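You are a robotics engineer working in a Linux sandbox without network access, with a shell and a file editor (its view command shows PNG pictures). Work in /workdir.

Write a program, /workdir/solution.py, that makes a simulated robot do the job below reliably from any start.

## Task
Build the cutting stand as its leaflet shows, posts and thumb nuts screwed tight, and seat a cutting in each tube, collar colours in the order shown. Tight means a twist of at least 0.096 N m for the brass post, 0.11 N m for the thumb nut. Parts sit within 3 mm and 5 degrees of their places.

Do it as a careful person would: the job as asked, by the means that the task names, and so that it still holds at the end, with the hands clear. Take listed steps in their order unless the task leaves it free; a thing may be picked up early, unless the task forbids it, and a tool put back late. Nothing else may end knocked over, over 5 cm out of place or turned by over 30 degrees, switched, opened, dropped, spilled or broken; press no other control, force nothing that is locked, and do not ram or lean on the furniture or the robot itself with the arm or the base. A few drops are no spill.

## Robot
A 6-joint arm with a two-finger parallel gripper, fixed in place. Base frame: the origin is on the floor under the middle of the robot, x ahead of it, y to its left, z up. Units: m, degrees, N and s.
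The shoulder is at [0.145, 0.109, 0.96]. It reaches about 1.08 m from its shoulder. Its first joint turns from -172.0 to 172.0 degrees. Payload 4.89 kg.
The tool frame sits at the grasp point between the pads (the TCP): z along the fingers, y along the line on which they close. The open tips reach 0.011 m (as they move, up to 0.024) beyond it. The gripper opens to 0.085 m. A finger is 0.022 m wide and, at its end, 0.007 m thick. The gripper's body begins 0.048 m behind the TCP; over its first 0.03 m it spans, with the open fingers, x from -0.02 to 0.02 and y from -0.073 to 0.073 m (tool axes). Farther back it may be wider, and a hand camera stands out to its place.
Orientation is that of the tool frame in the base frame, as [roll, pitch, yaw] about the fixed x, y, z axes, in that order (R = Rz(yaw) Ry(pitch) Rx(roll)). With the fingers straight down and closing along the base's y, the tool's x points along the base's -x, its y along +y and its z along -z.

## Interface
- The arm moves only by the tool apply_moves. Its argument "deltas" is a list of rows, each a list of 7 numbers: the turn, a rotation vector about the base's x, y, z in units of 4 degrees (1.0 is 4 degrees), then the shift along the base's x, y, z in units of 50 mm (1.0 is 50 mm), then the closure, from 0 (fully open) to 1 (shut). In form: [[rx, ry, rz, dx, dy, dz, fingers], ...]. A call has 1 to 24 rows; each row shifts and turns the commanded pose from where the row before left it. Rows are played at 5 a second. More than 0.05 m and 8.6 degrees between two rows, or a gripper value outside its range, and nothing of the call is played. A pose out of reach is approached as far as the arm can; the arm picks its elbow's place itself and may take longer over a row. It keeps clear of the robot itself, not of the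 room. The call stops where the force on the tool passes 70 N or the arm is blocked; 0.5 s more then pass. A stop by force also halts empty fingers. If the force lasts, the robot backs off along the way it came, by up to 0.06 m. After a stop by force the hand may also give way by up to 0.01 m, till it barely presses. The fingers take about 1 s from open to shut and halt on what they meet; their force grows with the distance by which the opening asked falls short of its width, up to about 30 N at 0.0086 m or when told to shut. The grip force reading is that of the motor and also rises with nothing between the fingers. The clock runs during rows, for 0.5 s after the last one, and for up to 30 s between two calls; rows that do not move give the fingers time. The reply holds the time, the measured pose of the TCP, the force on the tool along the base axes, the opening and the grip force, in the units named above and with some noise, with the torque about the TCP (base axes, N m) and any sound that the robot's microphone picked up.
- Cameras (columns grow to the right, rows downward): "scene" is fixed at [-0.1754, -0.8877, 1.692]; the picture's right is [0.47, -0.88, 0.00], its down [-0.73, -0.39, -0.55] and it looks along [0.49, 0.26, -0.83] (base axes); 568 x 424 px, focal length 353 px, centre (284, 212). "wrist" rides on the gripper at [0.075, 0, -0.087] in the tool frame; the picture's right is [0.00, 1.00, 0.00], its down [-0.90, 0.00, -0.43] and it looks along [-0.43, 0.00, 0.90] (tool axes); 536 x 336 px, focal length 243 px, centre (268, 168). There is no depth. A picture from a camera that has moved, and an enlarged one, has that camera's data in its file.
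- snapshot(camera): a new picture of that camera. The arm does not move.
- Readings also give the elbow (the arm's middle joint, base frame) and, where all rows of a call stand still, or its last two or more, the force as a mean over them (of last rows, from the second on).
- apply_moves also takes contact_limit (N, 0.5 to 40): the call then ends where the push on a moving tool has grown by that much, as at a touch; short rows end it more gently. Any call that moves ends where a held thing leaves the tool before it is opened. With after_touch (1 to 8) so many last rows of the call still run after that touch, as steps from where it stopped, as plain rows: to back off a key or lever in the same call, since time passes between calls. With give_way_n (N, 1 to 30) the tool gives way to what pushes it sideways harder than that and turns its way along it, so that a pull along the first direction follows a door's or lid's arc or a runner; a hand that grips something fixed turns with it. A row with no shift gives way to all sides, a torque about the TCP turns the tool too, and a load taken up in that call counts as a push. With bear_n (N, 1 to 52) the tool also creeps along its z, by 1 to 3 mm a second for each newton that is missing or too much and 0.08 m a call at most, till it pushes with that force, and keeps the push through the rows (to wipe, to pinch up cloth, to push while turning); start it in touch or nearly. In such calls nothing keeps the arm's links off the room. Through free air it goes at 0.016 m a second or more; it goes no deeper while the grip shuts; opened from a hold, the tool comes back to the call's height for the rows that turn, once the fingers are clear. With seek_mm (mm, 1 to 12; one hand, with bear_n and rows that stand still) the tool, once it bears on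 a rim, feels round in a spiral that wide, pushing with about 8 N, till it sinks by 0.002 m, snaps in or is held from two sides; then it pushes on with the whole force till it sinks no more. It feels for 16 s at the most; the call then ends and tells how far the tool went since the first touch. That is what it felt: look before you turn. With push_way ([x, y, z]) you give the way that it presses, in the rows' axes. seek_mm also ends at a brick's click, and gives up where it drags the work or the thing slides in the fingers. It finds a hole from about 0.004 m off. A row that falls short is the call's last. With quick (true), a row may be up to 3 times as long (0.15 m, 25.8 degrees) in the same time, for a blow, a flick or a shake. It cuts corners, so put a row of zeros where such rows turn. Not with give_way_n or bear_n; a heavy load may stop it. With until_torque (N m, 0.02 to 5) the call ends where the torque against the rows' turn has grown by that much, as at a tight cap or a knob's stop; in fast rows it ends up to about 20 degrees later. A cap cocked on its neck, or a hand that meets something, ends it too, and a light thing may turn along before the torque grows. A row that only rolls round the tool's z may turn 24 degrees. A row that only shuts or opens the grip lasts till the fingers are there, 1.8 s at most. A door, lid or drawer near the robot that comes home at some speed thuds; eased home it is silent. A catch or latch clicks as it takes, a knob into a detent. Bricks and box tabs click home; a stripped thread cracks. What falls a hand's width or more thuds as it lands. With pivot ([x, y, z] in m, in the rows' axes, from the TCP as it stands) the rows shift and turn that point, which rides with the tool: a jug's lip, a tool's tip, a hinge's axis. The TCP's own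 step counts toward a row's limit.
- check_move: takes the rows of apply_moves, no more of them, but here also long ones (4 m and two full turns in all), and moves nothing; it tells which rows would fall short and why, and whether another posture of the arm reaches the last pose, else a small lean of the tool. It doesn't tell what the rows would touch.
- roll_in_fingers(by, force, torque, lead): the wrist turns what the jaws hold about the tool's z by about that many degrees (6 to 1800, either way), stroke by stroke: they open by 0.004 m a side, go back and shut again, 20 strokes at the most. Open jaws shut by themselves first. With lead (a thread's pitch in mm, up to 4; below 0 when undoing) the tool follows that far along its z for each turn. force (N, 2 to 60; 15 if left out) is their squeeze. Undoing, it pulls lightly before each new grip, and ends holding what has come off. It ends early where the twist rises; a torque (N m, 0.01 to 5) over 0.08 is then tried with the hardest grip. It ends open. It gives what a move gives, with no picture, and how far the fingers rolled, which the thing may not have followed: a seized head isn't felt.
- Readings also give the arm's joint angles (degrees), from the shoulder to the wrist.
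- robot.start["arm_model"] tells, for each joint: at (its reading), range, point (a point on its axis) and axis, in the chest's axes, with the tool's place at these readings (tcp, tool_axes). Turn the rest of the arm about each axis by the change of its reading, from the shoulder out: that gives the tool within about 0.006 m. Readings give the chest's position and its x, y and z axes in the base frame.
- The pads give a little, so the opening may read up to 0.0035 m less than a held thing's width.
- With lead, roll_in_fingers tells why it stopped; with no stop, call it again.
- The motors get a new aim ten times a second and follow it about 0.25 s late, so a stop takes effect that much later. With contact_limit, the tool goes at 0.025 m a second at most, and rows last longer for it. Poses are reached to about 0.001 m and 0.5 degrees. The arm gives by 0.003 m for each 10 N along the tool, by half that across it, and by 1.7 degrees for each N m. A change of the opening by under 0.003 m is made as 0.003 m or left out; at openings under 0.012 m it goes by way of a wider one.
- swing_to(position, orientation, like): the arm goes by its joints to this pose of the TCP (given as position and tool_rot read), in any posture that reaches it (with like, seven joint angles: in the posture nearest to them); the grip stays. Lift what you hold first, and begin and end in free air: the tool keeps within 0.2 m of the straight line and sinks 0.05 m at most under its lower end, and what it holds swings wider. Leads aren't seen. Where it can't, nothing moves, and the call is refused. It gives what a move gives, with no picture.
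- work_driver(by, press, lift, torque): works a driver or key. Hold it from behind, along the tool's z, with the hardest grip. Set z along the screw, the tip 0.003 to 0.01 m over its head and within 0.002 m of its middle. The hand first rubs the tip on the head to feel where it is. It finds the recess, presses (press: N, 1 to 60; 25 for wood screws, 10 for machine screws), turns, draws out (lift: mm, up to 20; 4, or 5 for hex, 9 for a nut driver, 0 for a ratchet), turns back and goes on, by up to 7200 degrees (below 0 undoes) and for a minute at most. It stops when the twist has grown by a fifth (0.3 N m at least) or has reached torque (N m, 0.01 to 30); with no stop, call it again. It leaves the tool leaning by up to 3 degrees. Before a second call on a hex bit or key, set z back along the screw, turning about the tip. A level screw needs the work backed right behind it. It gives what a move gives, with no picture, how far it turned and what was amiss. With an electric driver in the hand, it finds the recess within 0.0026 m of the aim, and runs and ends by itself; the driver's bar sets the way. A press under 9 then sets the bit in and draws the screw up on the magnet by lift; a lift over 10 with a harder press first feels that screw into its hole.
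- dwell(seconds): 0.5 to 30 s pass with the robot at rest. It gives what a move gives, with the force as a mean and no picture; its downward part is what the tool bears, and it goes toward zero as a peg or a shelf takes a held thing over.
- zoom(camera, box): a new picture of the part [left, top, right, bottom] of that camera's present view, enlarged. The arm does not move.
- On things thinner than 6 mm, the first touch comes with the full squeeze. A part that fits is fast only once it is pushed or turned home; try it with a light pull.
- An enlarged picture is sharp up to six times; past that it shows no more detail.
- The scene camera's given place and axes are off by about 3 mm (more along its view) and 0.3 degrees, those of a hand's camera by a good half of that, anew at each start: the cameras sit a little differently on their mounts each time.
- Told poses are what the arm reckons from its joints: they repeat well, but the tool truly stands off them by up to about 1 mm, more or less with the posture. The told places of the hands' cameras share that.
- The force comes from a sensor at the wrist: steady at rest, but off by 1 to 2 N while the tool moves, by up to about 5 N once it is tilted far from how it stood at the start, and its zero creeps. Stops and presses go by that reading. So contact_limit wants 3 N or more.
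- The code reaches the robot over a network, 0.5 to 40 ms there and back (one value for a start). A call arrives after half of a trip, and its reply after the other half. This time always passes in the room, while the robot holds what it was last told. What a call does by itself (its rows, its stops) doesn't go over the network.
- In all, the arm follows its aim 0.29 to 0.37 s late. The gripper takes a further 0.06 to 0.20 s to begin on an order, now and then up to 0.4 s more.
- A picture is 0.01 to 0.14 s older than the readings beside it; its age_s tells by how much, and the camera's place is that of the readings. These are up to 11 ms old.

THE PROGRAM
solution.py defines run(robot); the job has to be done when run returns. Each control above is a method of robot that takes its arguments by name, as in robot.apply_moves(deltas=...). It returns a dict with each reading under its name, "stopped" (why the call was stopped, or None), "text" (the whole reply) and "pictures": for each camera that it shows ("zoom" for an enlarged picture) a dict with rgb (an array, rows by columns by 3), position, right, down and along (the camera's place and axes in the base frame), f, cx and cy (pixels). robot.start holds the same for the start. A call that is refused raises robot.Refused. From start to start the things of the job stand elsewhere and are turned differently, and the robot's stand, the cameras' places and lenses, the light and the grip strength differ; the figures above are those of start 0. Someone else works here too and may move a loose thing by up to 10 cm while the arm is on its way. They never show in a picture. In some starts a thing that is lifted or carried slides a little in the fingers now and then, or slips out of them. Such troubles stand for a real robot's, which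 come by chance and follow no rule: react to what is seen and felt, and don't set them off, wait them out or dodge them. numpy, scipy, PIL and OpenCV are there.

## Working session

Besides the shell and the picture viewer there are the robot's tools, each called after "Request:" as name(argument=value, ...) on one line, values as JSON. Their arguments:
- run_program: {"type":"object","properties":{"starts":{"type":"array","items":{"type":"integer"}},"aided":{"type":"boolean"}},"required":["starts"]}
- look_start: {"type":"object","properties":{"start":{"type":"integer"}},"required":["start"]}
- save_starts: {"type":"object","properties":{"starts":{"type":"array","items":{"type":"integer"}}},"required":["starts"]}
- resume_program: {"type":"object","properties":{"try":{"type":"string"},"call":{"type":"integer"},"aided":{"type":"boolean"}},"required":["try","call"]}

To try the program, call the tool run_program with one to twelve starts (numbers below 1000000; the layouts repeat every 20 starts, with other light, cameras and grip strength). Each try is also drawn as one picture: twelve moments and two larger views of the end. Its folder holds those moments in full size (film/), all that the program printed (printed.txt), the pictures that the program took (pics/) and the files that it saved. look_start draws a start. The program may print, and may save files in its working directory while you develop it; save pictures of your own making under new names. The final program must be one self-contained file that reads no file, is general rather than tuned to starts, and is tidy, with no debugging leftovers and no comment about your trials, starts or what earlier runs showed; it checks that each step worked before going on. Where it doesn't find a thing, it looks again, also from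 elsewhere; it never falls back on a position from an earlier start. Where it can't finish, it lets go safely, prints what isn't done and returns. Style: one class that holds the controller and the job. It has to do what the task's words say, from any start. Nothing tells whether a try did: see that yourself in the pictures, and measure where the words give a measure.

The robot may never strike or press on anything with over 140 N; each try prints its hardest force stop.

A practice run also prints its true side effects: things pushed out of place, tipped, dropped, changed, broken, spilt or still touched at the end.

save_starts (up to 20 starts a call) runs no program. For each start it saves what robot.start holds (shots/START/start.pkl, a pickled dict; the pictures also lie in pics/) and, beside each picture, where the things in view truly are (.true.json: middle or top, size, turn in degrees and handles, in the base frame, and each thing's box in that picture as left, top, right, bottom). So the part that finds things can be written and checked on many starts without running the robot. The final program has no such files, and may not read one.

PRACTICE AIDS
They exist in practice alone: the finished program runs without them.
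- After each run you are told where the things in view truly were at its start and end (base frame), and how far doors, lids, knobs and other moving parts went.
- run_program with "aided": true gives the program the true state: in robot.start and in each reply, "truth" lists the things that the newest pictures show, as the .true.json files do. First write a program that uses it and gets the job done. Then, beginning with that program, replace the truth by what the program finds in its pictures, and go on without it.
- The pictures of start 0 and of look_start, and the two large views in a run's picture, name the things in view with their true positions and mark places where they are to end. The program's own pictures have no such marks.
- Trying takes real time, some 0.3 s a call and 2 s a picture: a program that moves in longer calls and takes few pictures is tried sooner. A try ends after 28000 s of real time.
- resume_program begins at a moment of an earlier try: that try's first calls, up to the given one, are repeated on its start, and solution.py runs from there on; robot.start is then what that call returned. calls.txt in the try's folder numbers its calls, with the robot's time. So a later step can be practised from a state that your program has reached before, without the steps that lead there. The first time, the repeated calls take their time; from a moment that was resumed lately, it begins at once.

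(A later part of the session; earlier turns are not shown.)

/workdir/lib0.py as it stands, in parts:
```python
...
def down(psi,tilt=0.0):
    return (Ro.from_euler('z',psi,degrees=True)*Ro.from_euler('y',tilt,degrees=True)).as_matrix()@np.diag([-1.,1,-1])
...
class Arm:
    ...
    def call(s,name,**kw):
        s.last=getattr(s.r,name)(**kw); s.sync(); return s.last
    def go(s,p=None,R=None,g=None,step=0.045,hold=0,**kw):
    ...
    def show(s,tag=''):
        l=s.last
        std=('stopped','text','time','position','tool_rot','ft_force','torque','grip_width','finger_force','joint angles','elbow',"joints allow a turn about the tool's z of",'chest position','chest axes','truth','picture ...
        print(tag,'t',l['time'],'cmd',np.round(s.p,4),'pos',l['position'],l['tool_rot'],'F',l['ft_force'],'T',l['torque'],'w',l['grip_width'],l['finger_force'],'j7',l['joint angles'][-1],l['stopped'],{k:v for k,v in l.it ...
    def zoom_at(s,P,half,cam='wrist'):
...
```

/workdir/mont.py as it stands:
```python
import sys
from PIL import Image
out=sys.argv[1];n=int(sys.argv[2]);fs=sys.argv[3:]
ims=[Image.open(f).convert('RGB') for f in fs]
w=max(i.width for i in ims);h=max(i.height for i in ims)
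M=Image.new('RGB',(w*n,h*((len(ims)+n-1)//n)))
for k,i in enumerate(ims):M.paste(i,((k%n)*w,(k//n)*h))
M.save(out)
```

View /workdir/view/a.png

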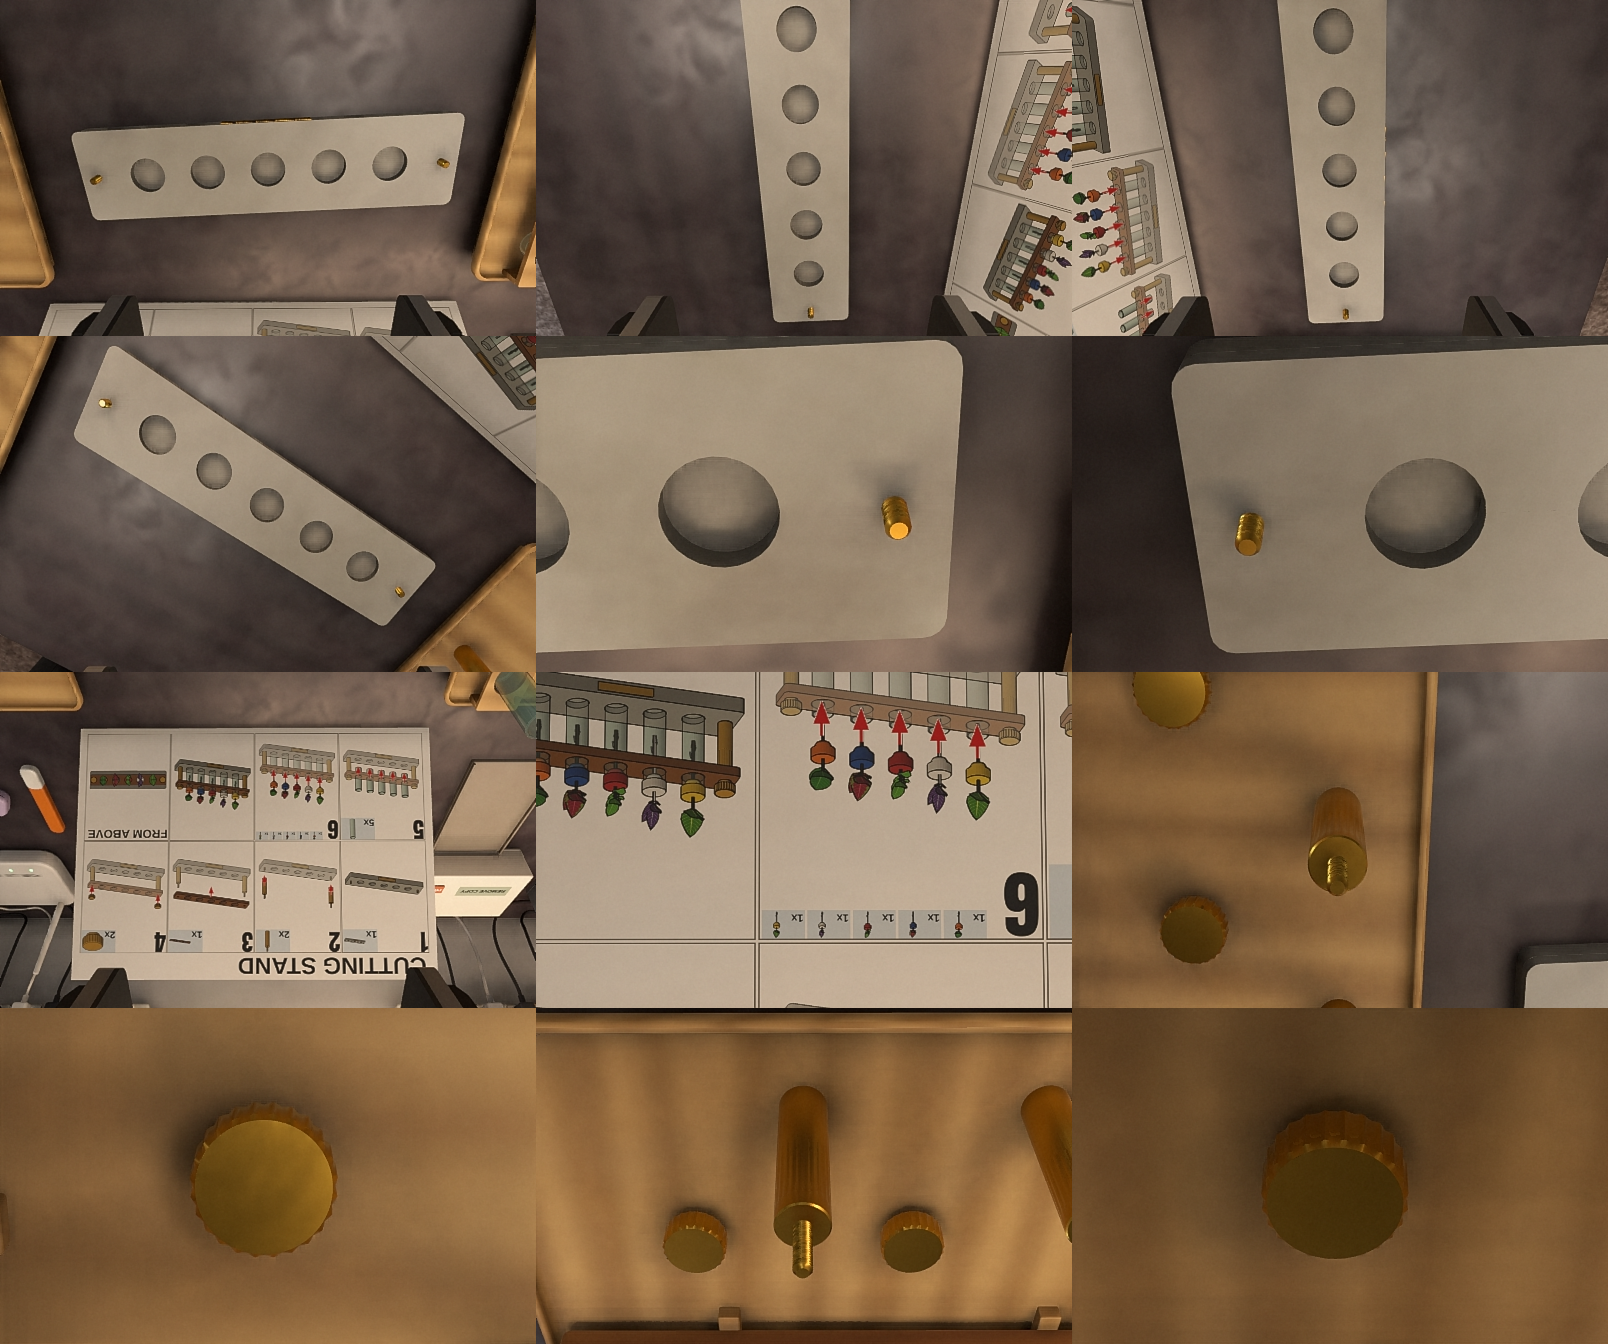

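View /workdir/view/b.png

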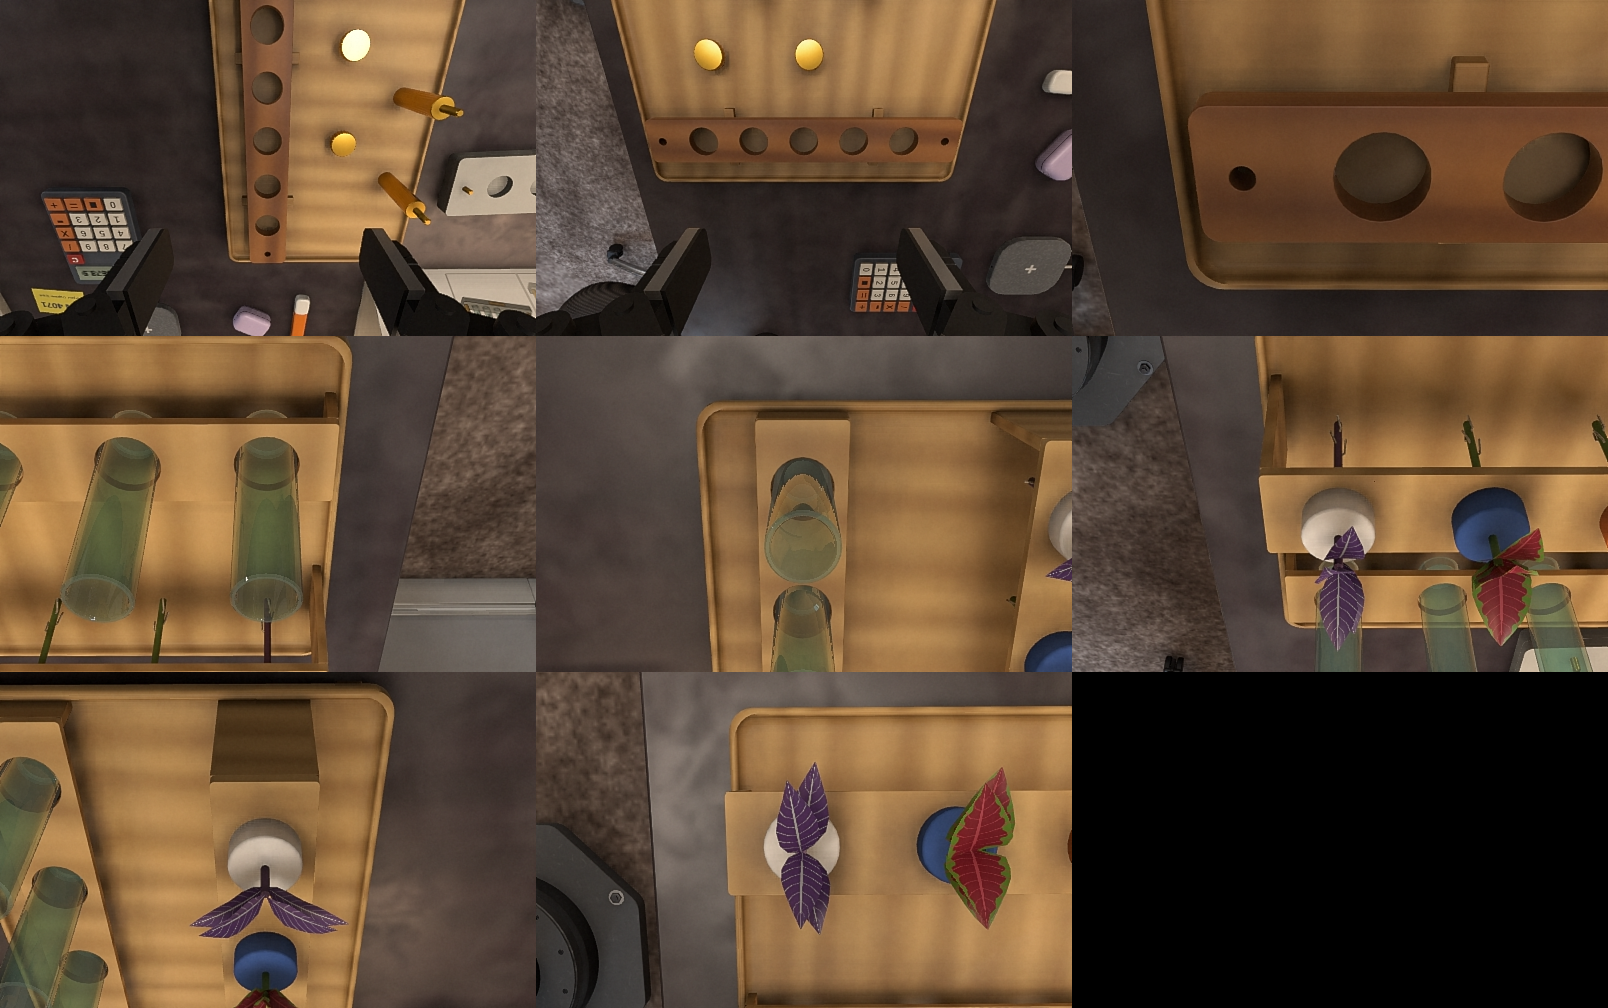

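```bash
cd /workdir; cat > geo.py <<'E'
import numpy as np, cv2, json, glob
from PIL import Image
from scipy.optimize import least_squares
from scipy.spatial.transform import Rotation as Ro
Z=np.array([0,0,1.])
def load(f):
    d=json.load(open(f[:-4]+'.json')); d={k:np.array(v) if isinstance(v,list) else v for k,v in d.items()}
    d['rgb']=np.array(Image.open(f).convert('RGB')); return d
class View:
    def __init__(s,pic,fix=None):
        s.rgb=pic['rgb']; s.img=cv2.GaussianBlur(np.sqrt(s.rgb.astype(np.float32)+4),(0,0),0.8)
        A=np.array([pic['right'],pic['down'],pic['along']]); u,_,vt=np.linalg.svd(A)
        s.A0=u@vt; s.p0=np.array(pic['position']); s.f=pic['f']; s.c=np.array([pic['cx'],pic['cy']])-0.5
        s.set(np.zeros(6) if fix is None else fix)
    def set(s,fix):
        s.p=s.p0+s.A0.T@fix[:3]; s.A=Ro.from_rotvec(fix[3:]).as_matrix()@s.A0
    def project(s,P):
        q=(np.asarray(P)-s.p)@s.A.T
        return s.c+s.f*q[...,:2]/np.maximum(q[...,2:],1e-3)
    def ray(s,uv):
        uv=np.asarray(uv,float);q=np.concatenate([(uv-s.c)/s.f,np.ones(uv.shape[:-1]+(1,))],-1);return q@s.A
    def hit(s,uv,z):
        r=s.ray(uv);return s.p+r*((z-s.p[2])/r[...,2])[...,None]
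    def sample(s,uv,img=None):
        uv=uv.astype(np.float32);return cv2.remap(s.img if img is None else img,uv[...,0],uv[...,1],cv2.INTER_LINEAR,borderMode=cv2.BORDER_REPLICATE)
    def inside(s,uv,m=3):
        h,w=s.rgb.shape[:2];return (uv[...,0]>m)&(uv[...,0]<w-1-m)&(uv[...,1]>m)&(uv[...,1]<h-1-m)
def circle(c,r,n=36,a0=0,a1=360,ax=Z):
    a=np.radians(a0+(np.arange(n)+0.5)*(a1-a0)/n)
    e1=np.array([1.,0,0])-ax*ax[0];e1/=np.linalg.norm(e1);e2=np.cross(ax,e1)
    u=np.cos(a)[:,None]*e1+np.sin(a)[:,None]*e2
    return c+r*u,np.cross(ax,u)
def line(a,b,n):
    t=((np.arange(n)+0.5)/n)[:,None];d=b-a
    return a+t*d,np.tile(d/np.linalg.norm(d),(n,1))
def sides(v,a,b,r,n):
    ax=(b-a)/np.linalg.norm(b-a);d=v.p-a;d=d-ax*(d@ax);L=np.linalg.norm(d);d/=L;w=np.cross(ax,d)
    c=min(r/L,0.99);sn=np.sqrt(1-c*c)
    return join(line(a+r*(c*d+sn*w),b+r*(c*d+sn*w),n),line(b+r*(c*d-sn*w),a+r*(c*d-sn*w),n))
def facing(v,c):
    d=v.p-c;return np.degrees(np.arctan2(d[1],d[0]))
def join(*parts): return np.vstack([p[0] for p in parts]),np.vstack([p[1] for p in parts])
def search(v,P,T,reach):
    uv=v.project(P);t=v.project(P+1e-4*T)-uv;t/=np.linalg.norm(t,axis=1,keepdims=True)+1e-12
    n=np.c_[t[:,1],-t[:,0]]
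    px=reach*v.f/np.mean(np.linalg.norm(P-v.p,axis=1));px=max(px,2.0)
    k=np.arange(-np.ceil(px)-1,np.ceil(px)+1.01,0.5)
    g=uv[:,None]+k[None,:,None]*n[:,None]
    prof=sum(v.sample(g+o*t[:,None]) for o in (-1.5,0,1.5))/3
    e=np.linalg.norm(prof[:,2:]-prof[:,:-2],axis=2);k=k[1:-1]
    w=e*np.exp(-0.5*(k/px)**2)
    pk=np.zeros_like(e,bool);pk[:,1:-1]=(e[:,1:-1]>=e[:,2:])&(e[:,1:-1]>e[:,:-2])
    i=np.clip(np.argmax(w*pk,1),1,len(k)-2);r=np.arange(len(P))
    a,b,c=e[r,i-1],e[r,i],e[r,i+1]
    off=k[i]+0.25*np.clip((a-c)/np.minimum(a-2*b+c,-1e-6),-2,2)
    ok=v.inside(uv)&pk[r,i]&(b>0.12)
    return uv+off[:,None]*n,n,ok*np.minimum(b/0.5,1),v.inside(uv)
def fit(views,model,x0,sig,reaches=(0.004,0.002,0.001,0.0006),pre=None):
    x=np.array(x0,float);x0=x.copy();sig=np.array(sig,float)
    for reach in reaches:
        if pre:pre(x)
        S=[search(v,*model(x,v),reach) for v in views]
        def res(y):
            y=x0+y*sig
            if pre:pre(y)
            return np.concatenate([((v.project(model(y,v)[0])-q)*n).sum(1)*w for v,(q,n,w,_) in zip(views,S)]+[(y-x0)/sig*0.5])
        o=least_squares(res,(x-x0)/sig,loss='cauchy',f_scale=max(0.5,reach*600),diff_step=None,max_nfev=15)
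        x=x0+o.x*sig
    r=o.fun[:-len(x)];w=np.concatenate([s[2] for s in S])
    if pre:pre(x)
    return x,np.median(np.abs(r[w>0]/w[w>0])),np.mean(w>0)
def draw(v,P,scale=1,col=(0,255,0)):
    im=cv2.resize(v.rgb,None,fx=scale,fy=scale,interpolation=cv2.INTER_CUBIC)
    for u in v.project(P):
        if np.all(np.abs(u)<5000):cv2.circle(im,tuple(int(a) for a in ((u+0.5)*scale-0.5)*16),12,col,-1,cv2.LINE_AA,4)
    return im
def grid(ims,n,out):
    h=max(i.shape[0] for i in ims);w=max(i.shape[1] for i in ims)
    M=np.zeros((h*((len(ims)+n-1)//n),w*n,3),np.uint8)
    for k,i in enumerate(ims):M[k//n*h:k//n*h+i.shape[0],k%n*w:k%n*w+i.shape[1]]=i
    Image.fromarray(M).save(out)
E
cat > m1.py <<'E'
from geo import *
np.set_printoptions(precision=5,suppress=True,linewidth=160)
V={int(f.split('/')[-1][:3]):View(load(f)) for f in sorted(glob.glob('runs/006_start16/pics/*zoom.png'))}
def slab(x,L,W,pitch,r,m=0.008):
    c=x[:3];e=np.array([np.cos(x[3]),np.sin(x[3]),0]);n=np.cross(Z,e)
    return join(*[circle(c+k*pitch*e,r,24) for k in range(-2,3)],*[line(c+s*W/2*n-(L/2-m)*e,c+s*W/2*n+(L/2-m)*e,40) for s in(-1,1)],*[line(c+s*L/2*e-(W/2-m)*n,c+s*L/2*e+(W/2-m)*n,14) for s in(-1,1)])
vs=[V[k] for k in (3,6,10,14,18,20)]
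def pre(x):
    for v in vs:v.set(x[8:14])
mod=lambda x,v:slab(x,*x[4:8])
x,r,f=fit(vs,mod,[0.426,-0.545,0.772,np.radians(-133),0.31,0.075,0.049,0.0145]+[0]*6,[.003,.003,.003,.02,.0002,.003,.003,.003]+[.002]*3+[.003]*3,(0.005,0.004,0.002,0.001,0.001,0.0006),pre)
print('base',x,r,f,np.degrees(x[3]));fix=x[8:14];B=x.copy()
for v in V.values():v.set(fix)
ims=[draw(v,mod(x,v)[0]) for v in (vs[0],vs[4])]
e=np.array([np.cos(x[3]),np.sin(x[3]),0])
def stud(x,v):
    return join(*[join(sides(v,B[:3]+s*x[0]*e+Z*0.001,B[:3]+s*x[0]*e+Z*0.009,x[1],10),circle(B[:3]+s*x[0]*e,x[1],8,facing(v,B[:3]+s*x[0]*e)-70,facing(v,B[:3]+s*x[0]*e)+70),circle(B[:3]+s*x[0]*e+Z*x[2],x[3],16)) for s in (-1,1)])
x,r,f=fit(vs[4:],stud,[0.14,0.003,0.012,0.002],[.003]*4,(0.002,0.001,0.0005,0.0003));print('stud',x,r,f)
ims[1]=draw(vs[4],stud(x,vs[4])[0])
def well(x,v): 
    return join(*[circle(B[:3]+s*2*B[6]*e-Z*x[0],B[7],20,facing(v,B[:3]+s*2*B[6]*e)+120,facing(v,B[:3]+s*2*B[6]*e)+240) for s in(-1,1)])
x,r,f=fit(vs[4:],well,[0.007],[.003],(0.0015,0.001,0.0005,0.0003));print('well',x,r,f)
ims.append(draw(vs[5],well(x,vs[5])[0]))
def rail(x,v):
    e=np.array([np.cos(x[3]),np.sin(x[3]),0])
    return join(slab(x,*x[4:8]),*[circle(x[:3]+s*x[8]*e,x[9],24) for s in(-1,1)])
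vs=[V[k] for k in (38,40,42)]
x,r,f=fit(vs,rail,[0.124,-0.767,0.794,np.radians(-45),0.31,0.044,0.05,0.0148,0.14,0.0035],[.003,.003,.003,.02,.001,.003,.003,.003,.003,.001],(0.003,0.002,0.001,0.001,0.0006));print('rail',x,r,f)
ims.append(draw(vs[2],rail(x,vs[2])[0]))
def post(x,v):
    c=np.array([x[0],x[1],0]);fa=facing(v,c)
    return join(sides(v,c+Z*x[2],c+Z*x[3],x[4],30),circle(c+Z*x[2],x[4],14,fa-70,fa+70),circle(c+Z*x[3],x[4],30,fa-150,fa+150),sides(v,c+Z*(x[3]+0.002),c+Z*(x[5]-.002),x[6],10),circle(c+Z*x[5],x[6]*0.7,8,fa+120,fa+240))
vs=[V[k] for k in (28,33)]
x,r,f=fit(vs,post,[0.191,-0.643,0.774,0.845,0.009,0.865,0.003],[.003]*7,(0.003,0.002,0.001,0.001,0.0006));print('post',x,r,f)
ims+=[draw(v,post(x,v)[0]) for v in vs]
def nut(x,v):
    c=np.array([x[0],x[1],0]);fa=facing(v,c)
    return join(circle(c+Z*x[2],x[3],20,fa+90,fa+270),circle(c+Z*x[2],x[6],20,fa-70,fa+70),circle(c+Z*x[4],x[5],20,fa-70,fa+70))
vs=[V[k] for k in (31,35)]
x,r,f=fit(vs,nut,[0.119,-0.652,0.79,0.012,0.779,0.013,0.012],[.003]*7,(0.002,0.001,0.001,0.0006));print('nut',x,r,f)
ims+=[draw(v,nut(x,v)[0]) for v in vs]
def tube(x,v):
    c=np.array([x[0],x[1],0]);fa=facing(v,c)
    return join(sides(v,c+Z*0.81,c+Z*x[2],x[3],30),circle(c+Z*x[2],x[3],30),circle(c+Z*x[4],x[5],20,fa-110,fa+110))
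vs=[V[k] for k in (48,52)]
x,r,f=fit(vs,tube,[0.467,-0.248,0.879,0.0135,0.805,0.015],[.003]*6,(0.002,0.001,0.001,0.0006));print('tube',x,r,f)
ims+=[draw(v,tube(x,v)[0]) for v in vs]
def col(x,v):
    c=np.array([x[0],x[1],0]);fa=facing(v,c)
    return join(sides(v,c+Z*x[2],c+Z*x[3],x[4],8),circle(c+Z*x[2],x[4],30,fa-90,fa+90),circle(c+Z*x[3],x[4],30,fa+90,fa+270))
vs=[V[k] for k in (55,59,63)]
x,r,f=fit(vs,col,[0.546,-0.17,0.849,0.863,0.015],[.003]*5,(0.002,0.001,0.001,0.0006));print('collar',x,r,f)
ims+=[draw(v,col(x,v)[0]) for v in vs[:2]]
grid(ims,3,'view/a.png')
E
time python3 m1.py
```

```text
base [ 0.42763 -0.54496  0.77034 -2.31302  0.31     0.07511  0.04997  0.01419  0.00114 -0.00014 -0.00102 -0.00009  0.00291 -0.00166] 0.0974378894725652 0.7353801169590644 -132.52629755314697
stud [0.14092 0.00288 0.01211 0.002  ] 0.36386511800109056 0.5
well [0.00782] 0.10226556655958646 0.5
rail [ 0.12493 -0.76761  0.79213 -0.78496  0.30957  0.0438   0.04992  0.01431  0.14082  0.00383] 0.17471446004720448 0.7524154589371981
post [ 0.19199 -0.64375  0.77232  0.84262  0.00892  0.86345  0.00218] 0.30668553326991044 0.9810606060606061
nut [ 0.11985 -0.65224  0.78819  0.01235  0.77779  0.01233  0.01178] 0.5529148467819562 1.0
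tube [ 0.46857 -0.2485   0.87651  0.01355  0.79727  0.01469] 0.1742776622427865 1.0
collar [ 0.54631 -0.17078  0.84744  0.85987  0.01483] 0.2532744703851148 0.9780701754385965
real	0m3.881s
user	0m4.713s
sys	0m0.177s
```

View /workdir/view/a.png

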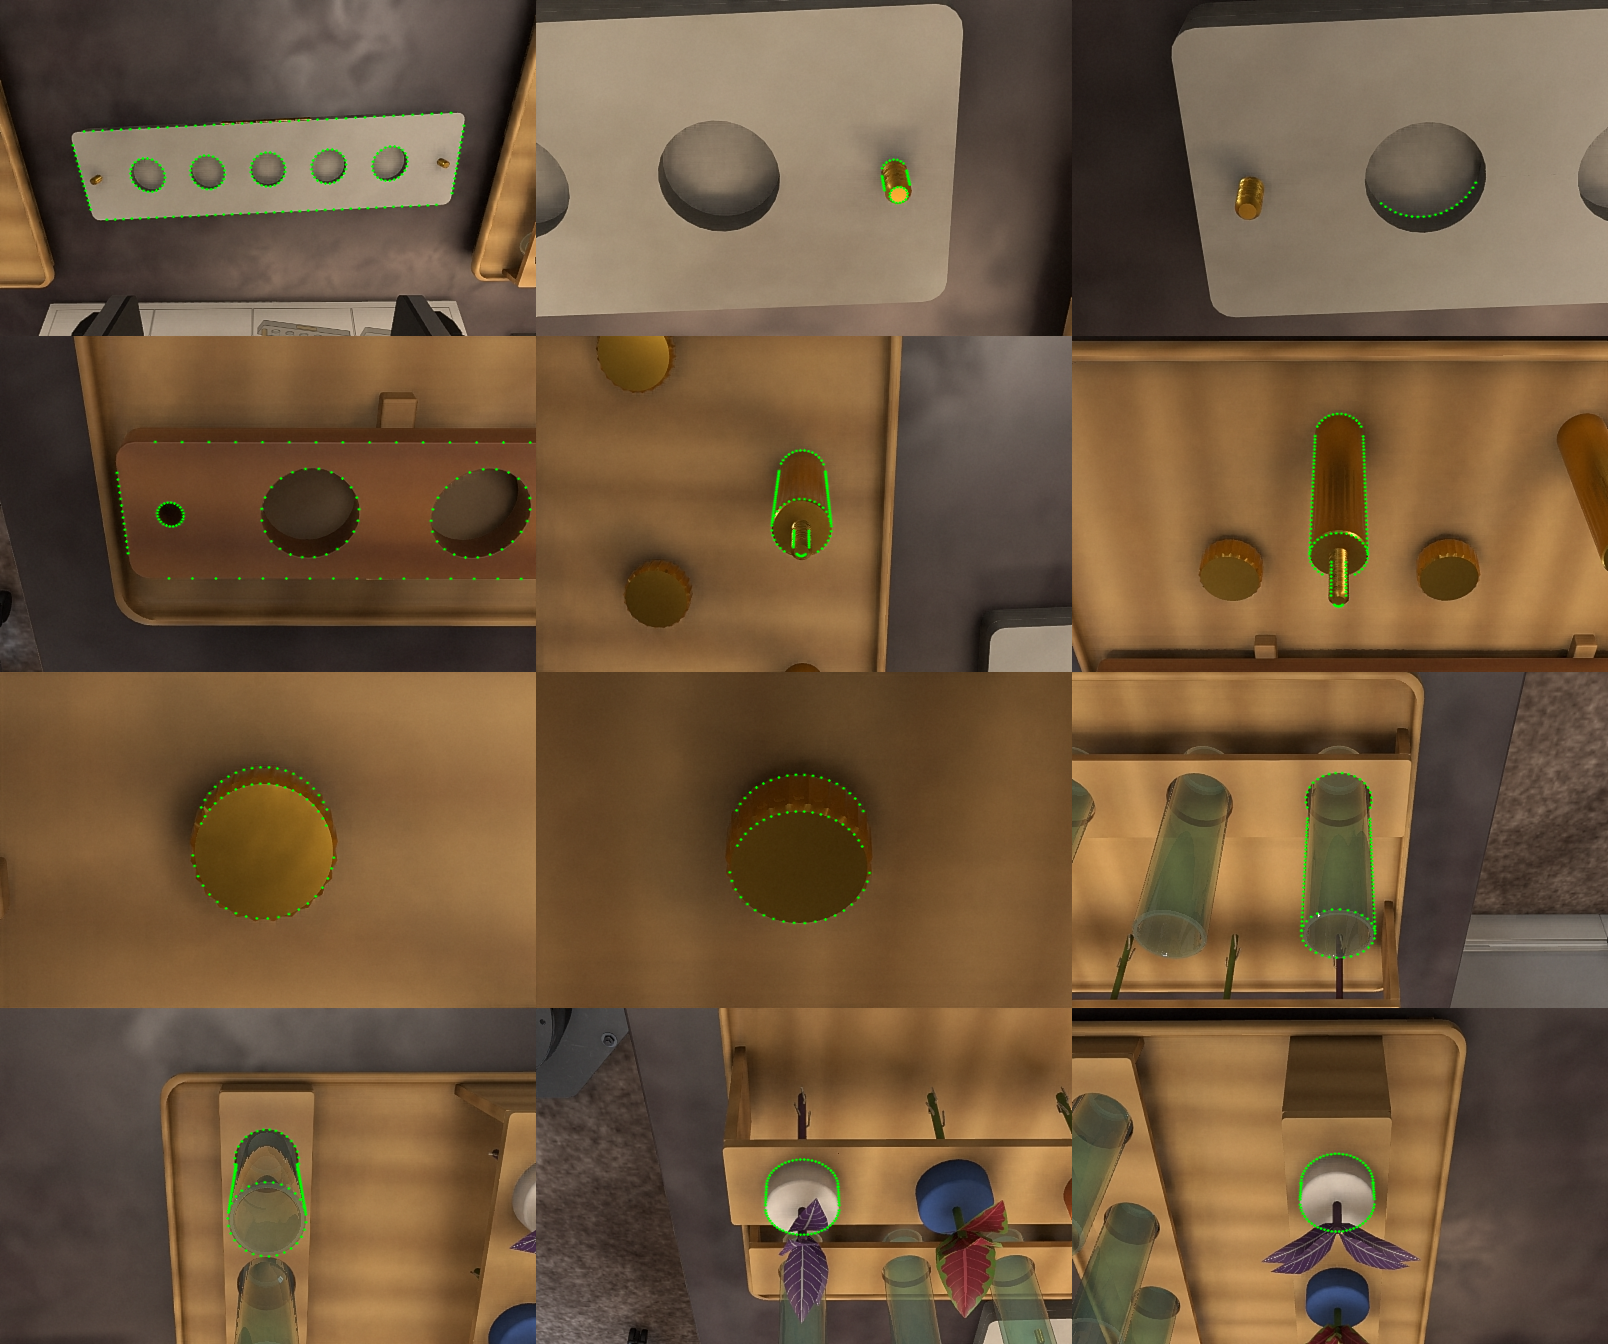

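```bash
cd /workdir; cat > e4.py <<'E'
def run(robot):
    a=Arm(robot); Z=np.array([0,0,1.])
    def tr(n): 
        print('   ',[(t['name'],t['centre'],t['yaw'],t['tilt']) for t in a.truth if n in t['name'] or 'base' in t['name']])
    def fine(p,R,n=4):
        a.go(p,R)
        for k in range(n):
            e=p-np.array(a.last['position'])
            if np.linalg.norm(e[:2])<0.0003: break
            a.go(a.p+e*0.7)
            a.show('  fine')
    B=np.array([0.42763,-0.54496,0]);y=np.radians(-132.526);e=np.array([np.cos(y),np.sin(y),0])
    for P,s,off in (([0.19199,-0.64375,0],1,0),([0.2556,-0.7074,0],-1,0.002)):
        P=np.array(P);S=B+s*0.141*e+[off,0,0]
        R=down(-45 if s<0 else -135)
        a.go([a.p[0],a.p[1],1.0],g=0.5)
        a.go(P+Z*0.93,R); fine(P+Z*0.838,R); a.show('at post')
        a.go(g=1.0);a.show('grip'); a.zoom_at(P+Z*0.815,0.055); tr('post')
        a.go(a.p+Z*0.11);a.show('lift'); R=down(-45)
        a.go(S+Z*0.948,R); fine(S+Z*0.853,R); a.show('hover'); a.zoom_at(S+Z*0.795,0.035); tr('post')
        a.go(a.p-Z*0.012,contact_limit=4,step=0.002);a.show('touch'); a.zoom_at(S+Z*0.785,0.025); tr('post')
        a.call('apply_moves',deltas=[[0,0,0,0,0,0,1.0]]*3,bear_n=8,seek_mm=4);a.show('seek'); a.zoom_at(S+Z*0.785,0.025); tr('post')
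        for k in range(4):
            a.call('roll_in_fingers',by=1440,force=15,torque=0.16,lead=1.0);a.show('roll'); a.zoom_at(S+Z*0.785,0.025); tr('post')
            if 'twist' in a.last['text']: break
        a.g=0.5
        a.go(a.p+Z*0.1)
E
cat lib0.py e4.py > solution.py
```

```text
(no output)
```

Request:
run_program(starts=[16], aided=true)

```text
start 16: the program ran to its end; ended at 266 s after 50 calls; force stops 0; side effects: none; picture: runs/007_start16/film.png
truly, at the start (base frame, m): stand base middle [0.426, -0.545, 0.767], turned -133.0 degrees; tube rail middle [0.124, -0.767, 0.788], turned -45.0 degrees; glass tube middle [0.467, -0.248, 0.826], turned -135.0 degrees; pothos cutting middle [0.677, -0.301, 0.844], turned -45.0 degrees; glass tube middle [0.511, -0.292, 0.826], turned -135.0 degrees; inch plant cutting middle [0.546, -0.17, 0.843], turned -45.0 degrees; glass tube middle [0.555, -0.336, 0.826], turned -135.0 degrees; mint cutting middle [0.721, -0.345, 0.839], turned -45.0 degrees; glass tube middle [0.599, -0.38, 0.826], turned -135.0 degrees; coleus cutting middle [0.59, -0.214, 0.842], turned -45.0 degrees; glass tube middle [0.643, -0.424, 0.826], turned -135.0 degrees; pilea cutting middle [0.635, -0.256, 0.84], turned -45.0 degrees; brass post middle [0.191, -0.643, 0.819], turned -135.0 degrees; brass post middle [0.255, -0.707, 0.819], turned -135.0 degrees; thumb nut middle [0.119, -0.652, 0.782], turned -135.0 degrees; thumb nut middle [0.182, -0.716, 0.782], turned -135.0 degrees
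truly, at the end (base frame, m): stand base middle [0.427, -0.545, 0.767], turned -133.0 degrees; tube rail middle [0.124, -0.767, 0.788], turned -45.0 degrees; glass tube middle [0.467, -0.248, 0.826], turned -135.0 degrees; pothos cutting middle [0.677, -0.301, 0.844], turned -45.0 degrees; glass tube middle [0.511, -0.292, 0.826], turned -135.0 degrees; inch plant cutting middle [0.546, -0.17, 0.843], turned -45.0 degrees; glass tube middle [0.555, -0.336, 0.826], turned -135.0 degrees; mint cutting middle [0.721, -0.345, 0.839], turned -45.0 degrees; glass tube middle [0.599, -0.38, 0.826], turned -135.0 degrees; coleus cutting middle [0.59, -0.214, 0.842], turned -45.0 degrees; glass tube middle [0.643, -0.424, 0.826], turned -135.0 degrees; pilea cutting middle [0.635, -0.256, 0.84], turned -45.0 degrees; brass post middle [0.331, -0.649, 0.818], turned -43.0 degrees; brass post middle [0.522, -0.442, 0.818], turned -132.0 degrees; thumb nut middle [0.119, -0.652, 0.782], turned -135.0 degrees; thumb nut middle [0.182, -0.716, 0.782], turned -135.0 degrees
134.8] F [0.1, -0.1, -1.3] T [0.03, 0.0, -0.01] w 0.018 37.6 j7 -10.4 None {}
hover t 149.2 cmd [ 0.5249 -0.4414  0.8531] pos [0.5245, -0.4408, 0.8529] [180.0, 0.0, 134.8] F [0.1, -0.1, -1.3] T [0.03, 0.0, -0.01] w 0.018 37.6 j7 -10.4 None {}
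    [('stand base', [0.426, -0.545, 0.767], -133.0, 0), ('brass post', [0.331, -0.649, 0.818], -42.0, 0), ('brass post', [0.524, -0.44, 0.834], -135.0, 0)]
touch t 150.9 cmd [ 0.5247 -0.4411  0.848 ] pos [0.5247, -0.4411, 0.848] [180.0, 0.0, 134.8] F [0.2, -0.5, 0.2] T [0.07, 0.03, 0.01] w 0.018 37.9 j7 -10.4 stopped in row 6: the force on the tool changed by as much as was asked; the commanded pose now lies on the row's line, as far along as the tool got {'stopped in row 6': "the force on the tool changed by as much as was asked; the commanded pose now lies on the row's line, as far along as the tool got"}
    [('stand base', [0.426, -0.545, 0.767], -133.0, 0), ('brass post', [0.331, -0.649, 0.818], -42.0, 0), ('brass post', [0.524, -0.44, 0.829], -135.0, 0)]
seek t 155.6 cmd [ 0.5232 -0.4427  0.8399] pos [0.5232, -0.4427, 0.8399] [-179.9, -0.1, 134.8] F [-0.3, -0.6, 0.5] T [0.08, -0.01, -0.01] w 0.018 38.3 j7 -10.6 stopped in row 3: it sank and bears again, or is held from two sides; the commanded pose is now the measured one {'mean force': [-1.0, 0.62, 5.17], 'the tool went since the first touch': [-0.0014, -0.0017, -0.0079], 'stopped in row 3': 'it sank and bears again, or is held from two sides; the commanded pose is now the measured one'}
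    [('stand base', [0.427, -0.545, 0.767], -133.0, 0), ('brass post', [0.331, -0.649, 0.818], -43.0, 0), ('brass post', [0.522, -0.442, 0.822], -134.0, 0)]
roll t 219.3 cmd [ 0.523  -0.4421  0.8382] pos [0.523, -0.4421, 0.8382] [-179.5, -0.7, -25.3] F [0.0, -0.5, 0.0] T [0.08, -0.02, -0.01] w 0.0281 0.1 j7 149.2 None {'mean force': [-0.1, -0.53, -0.15], 'fingers rolled': 1060.0, 'strokes': 7}
    [('stand base', [0.427, -0.545, 0.767], -133.0, 0), ('brass post', [0.331, -0.649, 0.818], -43.0, 0), ('brass post', [0.522, -0.442, 0.819], -113.0, 0)]
roll t 264.9 cmd [ 0.5224 -0.4422  0.8386] pos [0.5224, -0.4422, 0.8386] [179.6, -0.2, 121.1] F [0.4, -0.4, -0.3] T [0.06, 0.06, 0.0] w 0.0281 0.0 j7 2.9 the twist at the wrist rose to the torque asked for {'mean force': [0.51, -0.49, -0.3], 'fingers rolled': 367.0, 'strokes': 5}
    [('stand base', [0.427, -0.545, 0.767], -133.0, 0), ('brass post', [0.331, -0.649, 0.818], -43.0, 0), ('brass post', [0.522, -0.442, 0.818], -132.0, 0)]
```

```bash
cd /workdir; R=$(ls -d runs/* | tail -1); cat $R/printed.txt | cut -c1-520;  python3 mont.py view/a.png 4 $(ls $R/pics/*zoom*.png | head -16)
```

```text
  fine t 7.5 cmd [ 0.1917 -0.6434  0.8383] pos [0.1924, -0.6441, 0.8379] [-180.0, 0.1, 45.1] F [0.0, -0.1, 0.5] T [0.02, -0.01, 0.0] w 0.0432 0.0 j7 44.8 None {}
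  fine t 8.3 cmd [ 0.1914 -0.6431  0.8384] pos [0.1916, -0.6438, 0.8382] [-180.0, 0.1, 45.1] F [0.2, 0.1, 0.0] T [0.0, 0.01, 0.0] w 0.0432 0.0 j7 44.7 None {}
  fine t 9.2 cmd [ 0.1917 -0.6431  0.8382] pos [0.1916, -0.6438, 0.8383] [-180.0, 0.1, 45.1] F [0.0, 0.2, 0.0] T [-0.03, -0.01, 0.01] w 0.0432 0.1 j7 44.7 None {}
  fine t 10.1 cmd [ 0.192  -0.6431  0.838 ] pos [0.1928, -0.6434, 0.8381] [-180.0, 0.1, 45.1] F [0.2, 0.0, -0.3] T [0.0, 0.02, 0.0] w 0.0432 0.0 j7 44.8 None {}
at post t 10.1 cmd [ 0.192  -0.6431  0.838 ] pos [0.1928, -0.6434, 0.8381] [-180.0, 0.1, 45.1] F [0.2, 0.0, -0.3] T [0.0, 0.02, 0.0] w 0.0432 0.0 j7 44.8 None {}
grip t 11.6 cmd [ 0.192  -0.6431  0.838 ] pos [0.1924, -0.6438, 0.8384] [-180.0, 0.2, 45.1] F [-0.2, 0.5, 0.6] T [-0.08, 0.07, -0.02] w 0.018 38.1 j7 44.8 None {'mean force': [-0.1, 0.33, 0.26]}
    [('stand base', [0.426, -0.545, 0.767], -133.0, 0), ('brass post', [0.192, -0.644, 0.82], -135.0, 1), ('brass post', [0.255, -0.707, 0.819], -135.0, 0)]
lift t 12.9 cmd [ 0.192  -0.6431  0.948 ] pos [0.1926, -0.6435, 0.9485] [-180.0, 0.1, 45.1] F [0.2, -0.3, -1.6] T [0.03, 0.03, 0.0] w 0.018 37.9 j7 44.8 None {}
  fine t 18.1 cmd [ 0.3324 -0.6482  0.8532] pos [0.3325, -0.6494, 0.8533] [-179.9, -0.1, 134.9] F [0.2, -0.1, -1.2] T [0.03, 0.02, 0.0] w 0.018 37.9 j7 -33.1 None {}
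  fine t 18.9 cmd [ 0.3323 -0.6479  0.853 ] pos [0.3328, -0.6487, 0.8529] [-179.9, -0.1, 134.9] F [0.1, -0.2, -1.3] T [0.04, 0.0, 0.01] w 0.018 37.8 j7 -33.1 None {}
  fine t 19.8 cmd [ 0.332  -0.648   0.8531] pos [0.3327, -0.6487, 0.8528] [-179.9, -0.1, 134.9] F [0.0, -0.1, -1.8] T [0.03, -0.02, 0.01] w 0.018 38.0 j7 -33.1 None {}
  fine t 20.7 cmd [ 0.3317 -0.6481  0.8532] pos [0.3327, -0.6487, 0.8528] [-179.9, -0.1, 134.9] F [0.0, 0.0, -1.3] T [0.01, -0.01, 0.01] w 0.018 37.8 j7 -33.1 None {}
hover t 20.7 cmd [ 0.3317 -0.6481  0.8532] pos [0.3327, -0.6487, 0.8528] [-179.9, -0.1, 134.9] F [0.0, 0.0, -1.3] T [0.01, -0.01, 0.01] w 0.018 37.8 j7 -33.1 None {}
    [('stand base', [0.426, -0.545, 0.767], -133.0, 0), ('brass post', [0.333, -0.649, 0.834], -45.0, 1), ('brass post', [0.255, -0.707, 0.819], -135.0, 0)]
touch t 22.8 cmd [ 0.3317 -0.6481  0.8412] pos [0.3315, -0.6484, 0.8417] [-179.9, -0.1, 134.9] F [0.1, 0.4, -1.1] T [-0.04, 0.06, 0.01] w 0.018 38.2 j7 -33.1 None {}
    [('stand base', [0.426, -0.545, 0.767], -132.0, 0), ('brass post', [0.332, -0.649, 0.823], -45.0, 1), ('brass post', [0.255, -0.707, 0.819], -135.0, 0)]
seek t 29.7 cmd [ 0.3298 -0.6483  0.8404] pos [0.3298, -0.6483, 0.8404] [180.0, 0.3, 135.0] F [-3.6, 1.4, 0.5] T [0.02, -0.02, -0.01] w 0.018 37.8 j7 -33.5 stopped in row 3: it sank and bears again, or is held from two sides; the commanded pose is now the measured one {'mean force': [-0.67, 0.38, 6.43], 'the tool went since the first touch': [-0.0013, 0.0002, -0.0001], 'stopped in row 3': 'it sank and bears again, or is held from two sides; the commanded pose is now the measured one'}
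    [('stand base', [0.426, -0.545, 0.767], -133.0, 0), ('brass post', [0.331, -0.649, 0.822], -45.0, 0), ('brass post', [0.255, -0.707, 0.819], -135.0, 0)]
roll t 93.8 cmd [ 0.3303 -0.6487  0.8368] pos [0.3303, -0.6487, 0.8368] [179.8, 0.3, -45.3] F [0.2, -0.3, -0.4] T [0.05, 0.02, 0.0] w 0.0281 0.0 j7 147.0 None {'mean force': [0.26, -0.22, -0.26], 'fingers rolled': 1080.0, 'strokes': 7}
    [('stand base', [0.426, -0.545, 0.767], -133.0, 0), ('brass post', [0.331, -0.649, 0.819], -45.0, 0), ('brass post', [0.255, -0.707, 0.819], -135.0, 0)]
roll t 129.8 cmd [ 0.3306 -0.6492  0.836 ] pos [0.3306, -0.6492, 0.836] [-179.8, 0.4, 15.0] F [-0.1, -0.5, 0.0] T [0.07, -0.03, -0.01] w 0.0281 0.1 j7 86.8 the twist at the wrist rose to the torque asked for {'mean force': [-0.11, -0.42, 0.04], 'fingers rolled': 305.0, 'strokes': 4}
    [('stand base', [0.426, -0.545, 0.767], -133.0, 0), ('brass post', [0.331, -0.649, 0.818], -42.0, 0), ('brass post', [0.255, -0.707, 0.819], -135.0, 0)]
  fine t 138.2 cmd [ 0.2559 -0.7083  0.8386] pos [0.2559, -0.7072, 0.8384] [180.0, 0.0, 134.8] F [-0.3, -0.5, 0.0] T [0.09, -0.05, 0.0] w 0.0429 0.1 j7 -39.9 None {}
  fine t 139.1 cmd [ 0.2557 -0.7085  0.8384] pos [0.2558, -0.7072, 0.8381] [180.0, 0.0, 134.8] F [-0.2, -0.6, -0.1] T [0.09, -0.04, -0.01] w 0.0429 0.0 j7 -39.9 None {}
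at post t 139.1 cmd [ 0.2557 -0.7085  0.8384] pos [0.2558, -0.7072, 0.8381] [180.0, 0.0, 134.8] F [-0.2, -0.6, -0.1] T [0.09, -0.04, -0.01] w 0.0429 0.0 j7 -39.9 None {}
grip t 140.5 cmd [ 0.2557 -0.7085  0.8384] pos [0.2557, -0.7073, 0.8381] [-179.9, 0.0, 134.8] F [-0.8, -1.1, -0.1] T [0.06, -0.06, 0.0] w 0.018 38.3 j7 -39.9 None {'mean force': [-0.44, -0.84, -0.09]}
    [('stand base', [0.426, -0.545, 0.767], -133.0, 0), ('brass post', [0.331, -0.649, 0.818], -42.0, 0), ('brass post', [0.255, -0.707, 0.82], -135.0, 1)]
lift t 141.8 cmd [ 0.2557 -0.7085  0.9484] pos [0.2558, -0.7075, 0.9476] [180.0, 0.0, 134.8] F [0.2, -0.5, -1.8] T [0.08, 0.02, -0.03] w 0.018 38.2 j7 -39.9 None {}
  fine t 146.6 cmd [ 0.5251 -0.4414  0.8535] pos [0.5247, -0.4403, 0.8532] [180.0, 0.0, 134.8] F [0.0, -0.4, -1.5] T [0.07, -0.01, 0.0] w 0.018 37.5 j7 -10.4 None {}
  fine t 147.4 cmd [ 0.5253 -0.4419  0.8534] pos [0.5252, -0.4415, 0.8529] [180.0, 0.0, 134.8] F [-0.1, -0.1, -1.1] T [0.02, -0.03, 0.0] w 0.018 37.9 j7 -10.4 None {}
  fine t 148.3 cmd [ 0.5251 -0.4416  0.8534] pos [0.5252, -0.4413, 0.8534] [180.0, 0.0, 134.8] F [-0.2, -0.2, -1.3] T [0.04, -0.05, 0.0] w 0.018 38.1 j7 -10.4 None {}
  fine t 149.2 cmd [ 0.5249 -0.4414  0.8531] pos [0.5245, -0.4408, 0.8529] [180.0, 0.0, 134.8] F [0.1, -0.1, -1.3] T [0.03, 0.0, -0.01] w 0.018 37.6 j7 -10.4 None {}
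hover t 149.2 cmd [ 0.5249 -0.4414  0.8531] pos [0.5245, -0.4408, 0.8529] [180.0, 0.0, 134.8] F [0.1, -0.1, -1.3] T [0.03, 0.0, -0.01] w 0.018 37.6 j7 -10.4 None {}
    [('stand base', [0.426, -0.545, 0.767], -133.0, 0), ('brass post', [0.331, -0.649, 0.818], -42.0, 0), ('brass post', [0.524, -0.44, 0.834], -135.0, 0)]
touch t 150.9 cmd [ 0.5247 -0.4411  0.848 ] pos [0.5247, -0.4411, 0.848] [180.0, 0.0, 134.8] F [0.2, -0.5, 0.2] T [0.07, 0.03, 0.01] w 0.018 37.9 j7 -10.4 stopped in row 6: the force on the tool changed by as much as was asked; the commanded pose now lies on the row's line, as far along as the tool got {'stopped in row 6': "the force on the tool changed by as much as was asked; the commanded pose now lies on the row's line, as far along as the tool got"}
    [('stand base', [0.426, -0.545, 0.767], -133.0, 0), ('brass post', [0.331, -0.649, 0.818], -42.0, 0), ('brass post', [0.524, -0.44, 0.829], -135.0, 0)]
seek t 155.6 cmd [ 0.5232 -0.4427  0.8399] pos [0.5232, -0.4427, 0.8399] [-179.9, -0.1, 134.8] F [-0.3, -0.6, 0.5] T [0.08, -0.01, -0.01] w 0.018 38.3 j7 -10.6 stopped in row 3: it sank and bears again, or is held from two sides; the commanded pose is now the measured one {'mean force': [-1.0, 0.62, 5.17], 'the tool went since the first touch': [-0.0014, -0.0017, -0.0079], 'stopped in row 3': 'it sank and bears again, or is held from two sides; the commanded pose is now the measured one'}
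    [('stand base', [0.427, -0.545, 0.767], -133.0, 0), ('brass post', [0.331, -0.649, 0.818], -43.0, 0), ('brass post', [0.522, -0.442, 0.822], -134.0, 0)]
roll t 219.3 cmd [ 0.523  -0.4421  0.8382] pos [0.523, -0.4421, 0.8382] [-179.5, -0.7, -25.3] F [0.0, -0.5, 0.0] T [0.08, -0.02, -0.01] w 0.0281 0.1 j7 149.2 None {'mean force': [-0.1, -0.53, -0.15], 'fingers rolled': 1060.0, 'strokes': 7}
    [('stand base', [0.427, -0.545, 0.767], -133.0, 0), ('brass post', [0.331, -0.649, 0.818], -43.0, 0), ('brass post', [0.522, -0.442, 0.819], -113.0, 0)]
roll t 264.9 cmd [ 0.5224 -0.4422  0.8386] pos [0.5224, -0.4422, 0.8386] [179.6, -0.2, 121.1] F [0.4, -0.4, -0.3] T [0.06, 0.06, 0.0] w 0.0281 0.0 j7 2.9 the twist at the wrist rose to the torque asked for {'mean force': [0.51, -0.49, -0.3], 'fingers rolled': 367.0, 'strokes': 5}
    [('stand base', [0.427, -0.545, 0.767], -133.0, 0), ('brass post', [0.331, -0.649, 0.818], -43.0, 0), ('brass post', [0.522, -0.442, 0.818], -132.0, 0)]
```

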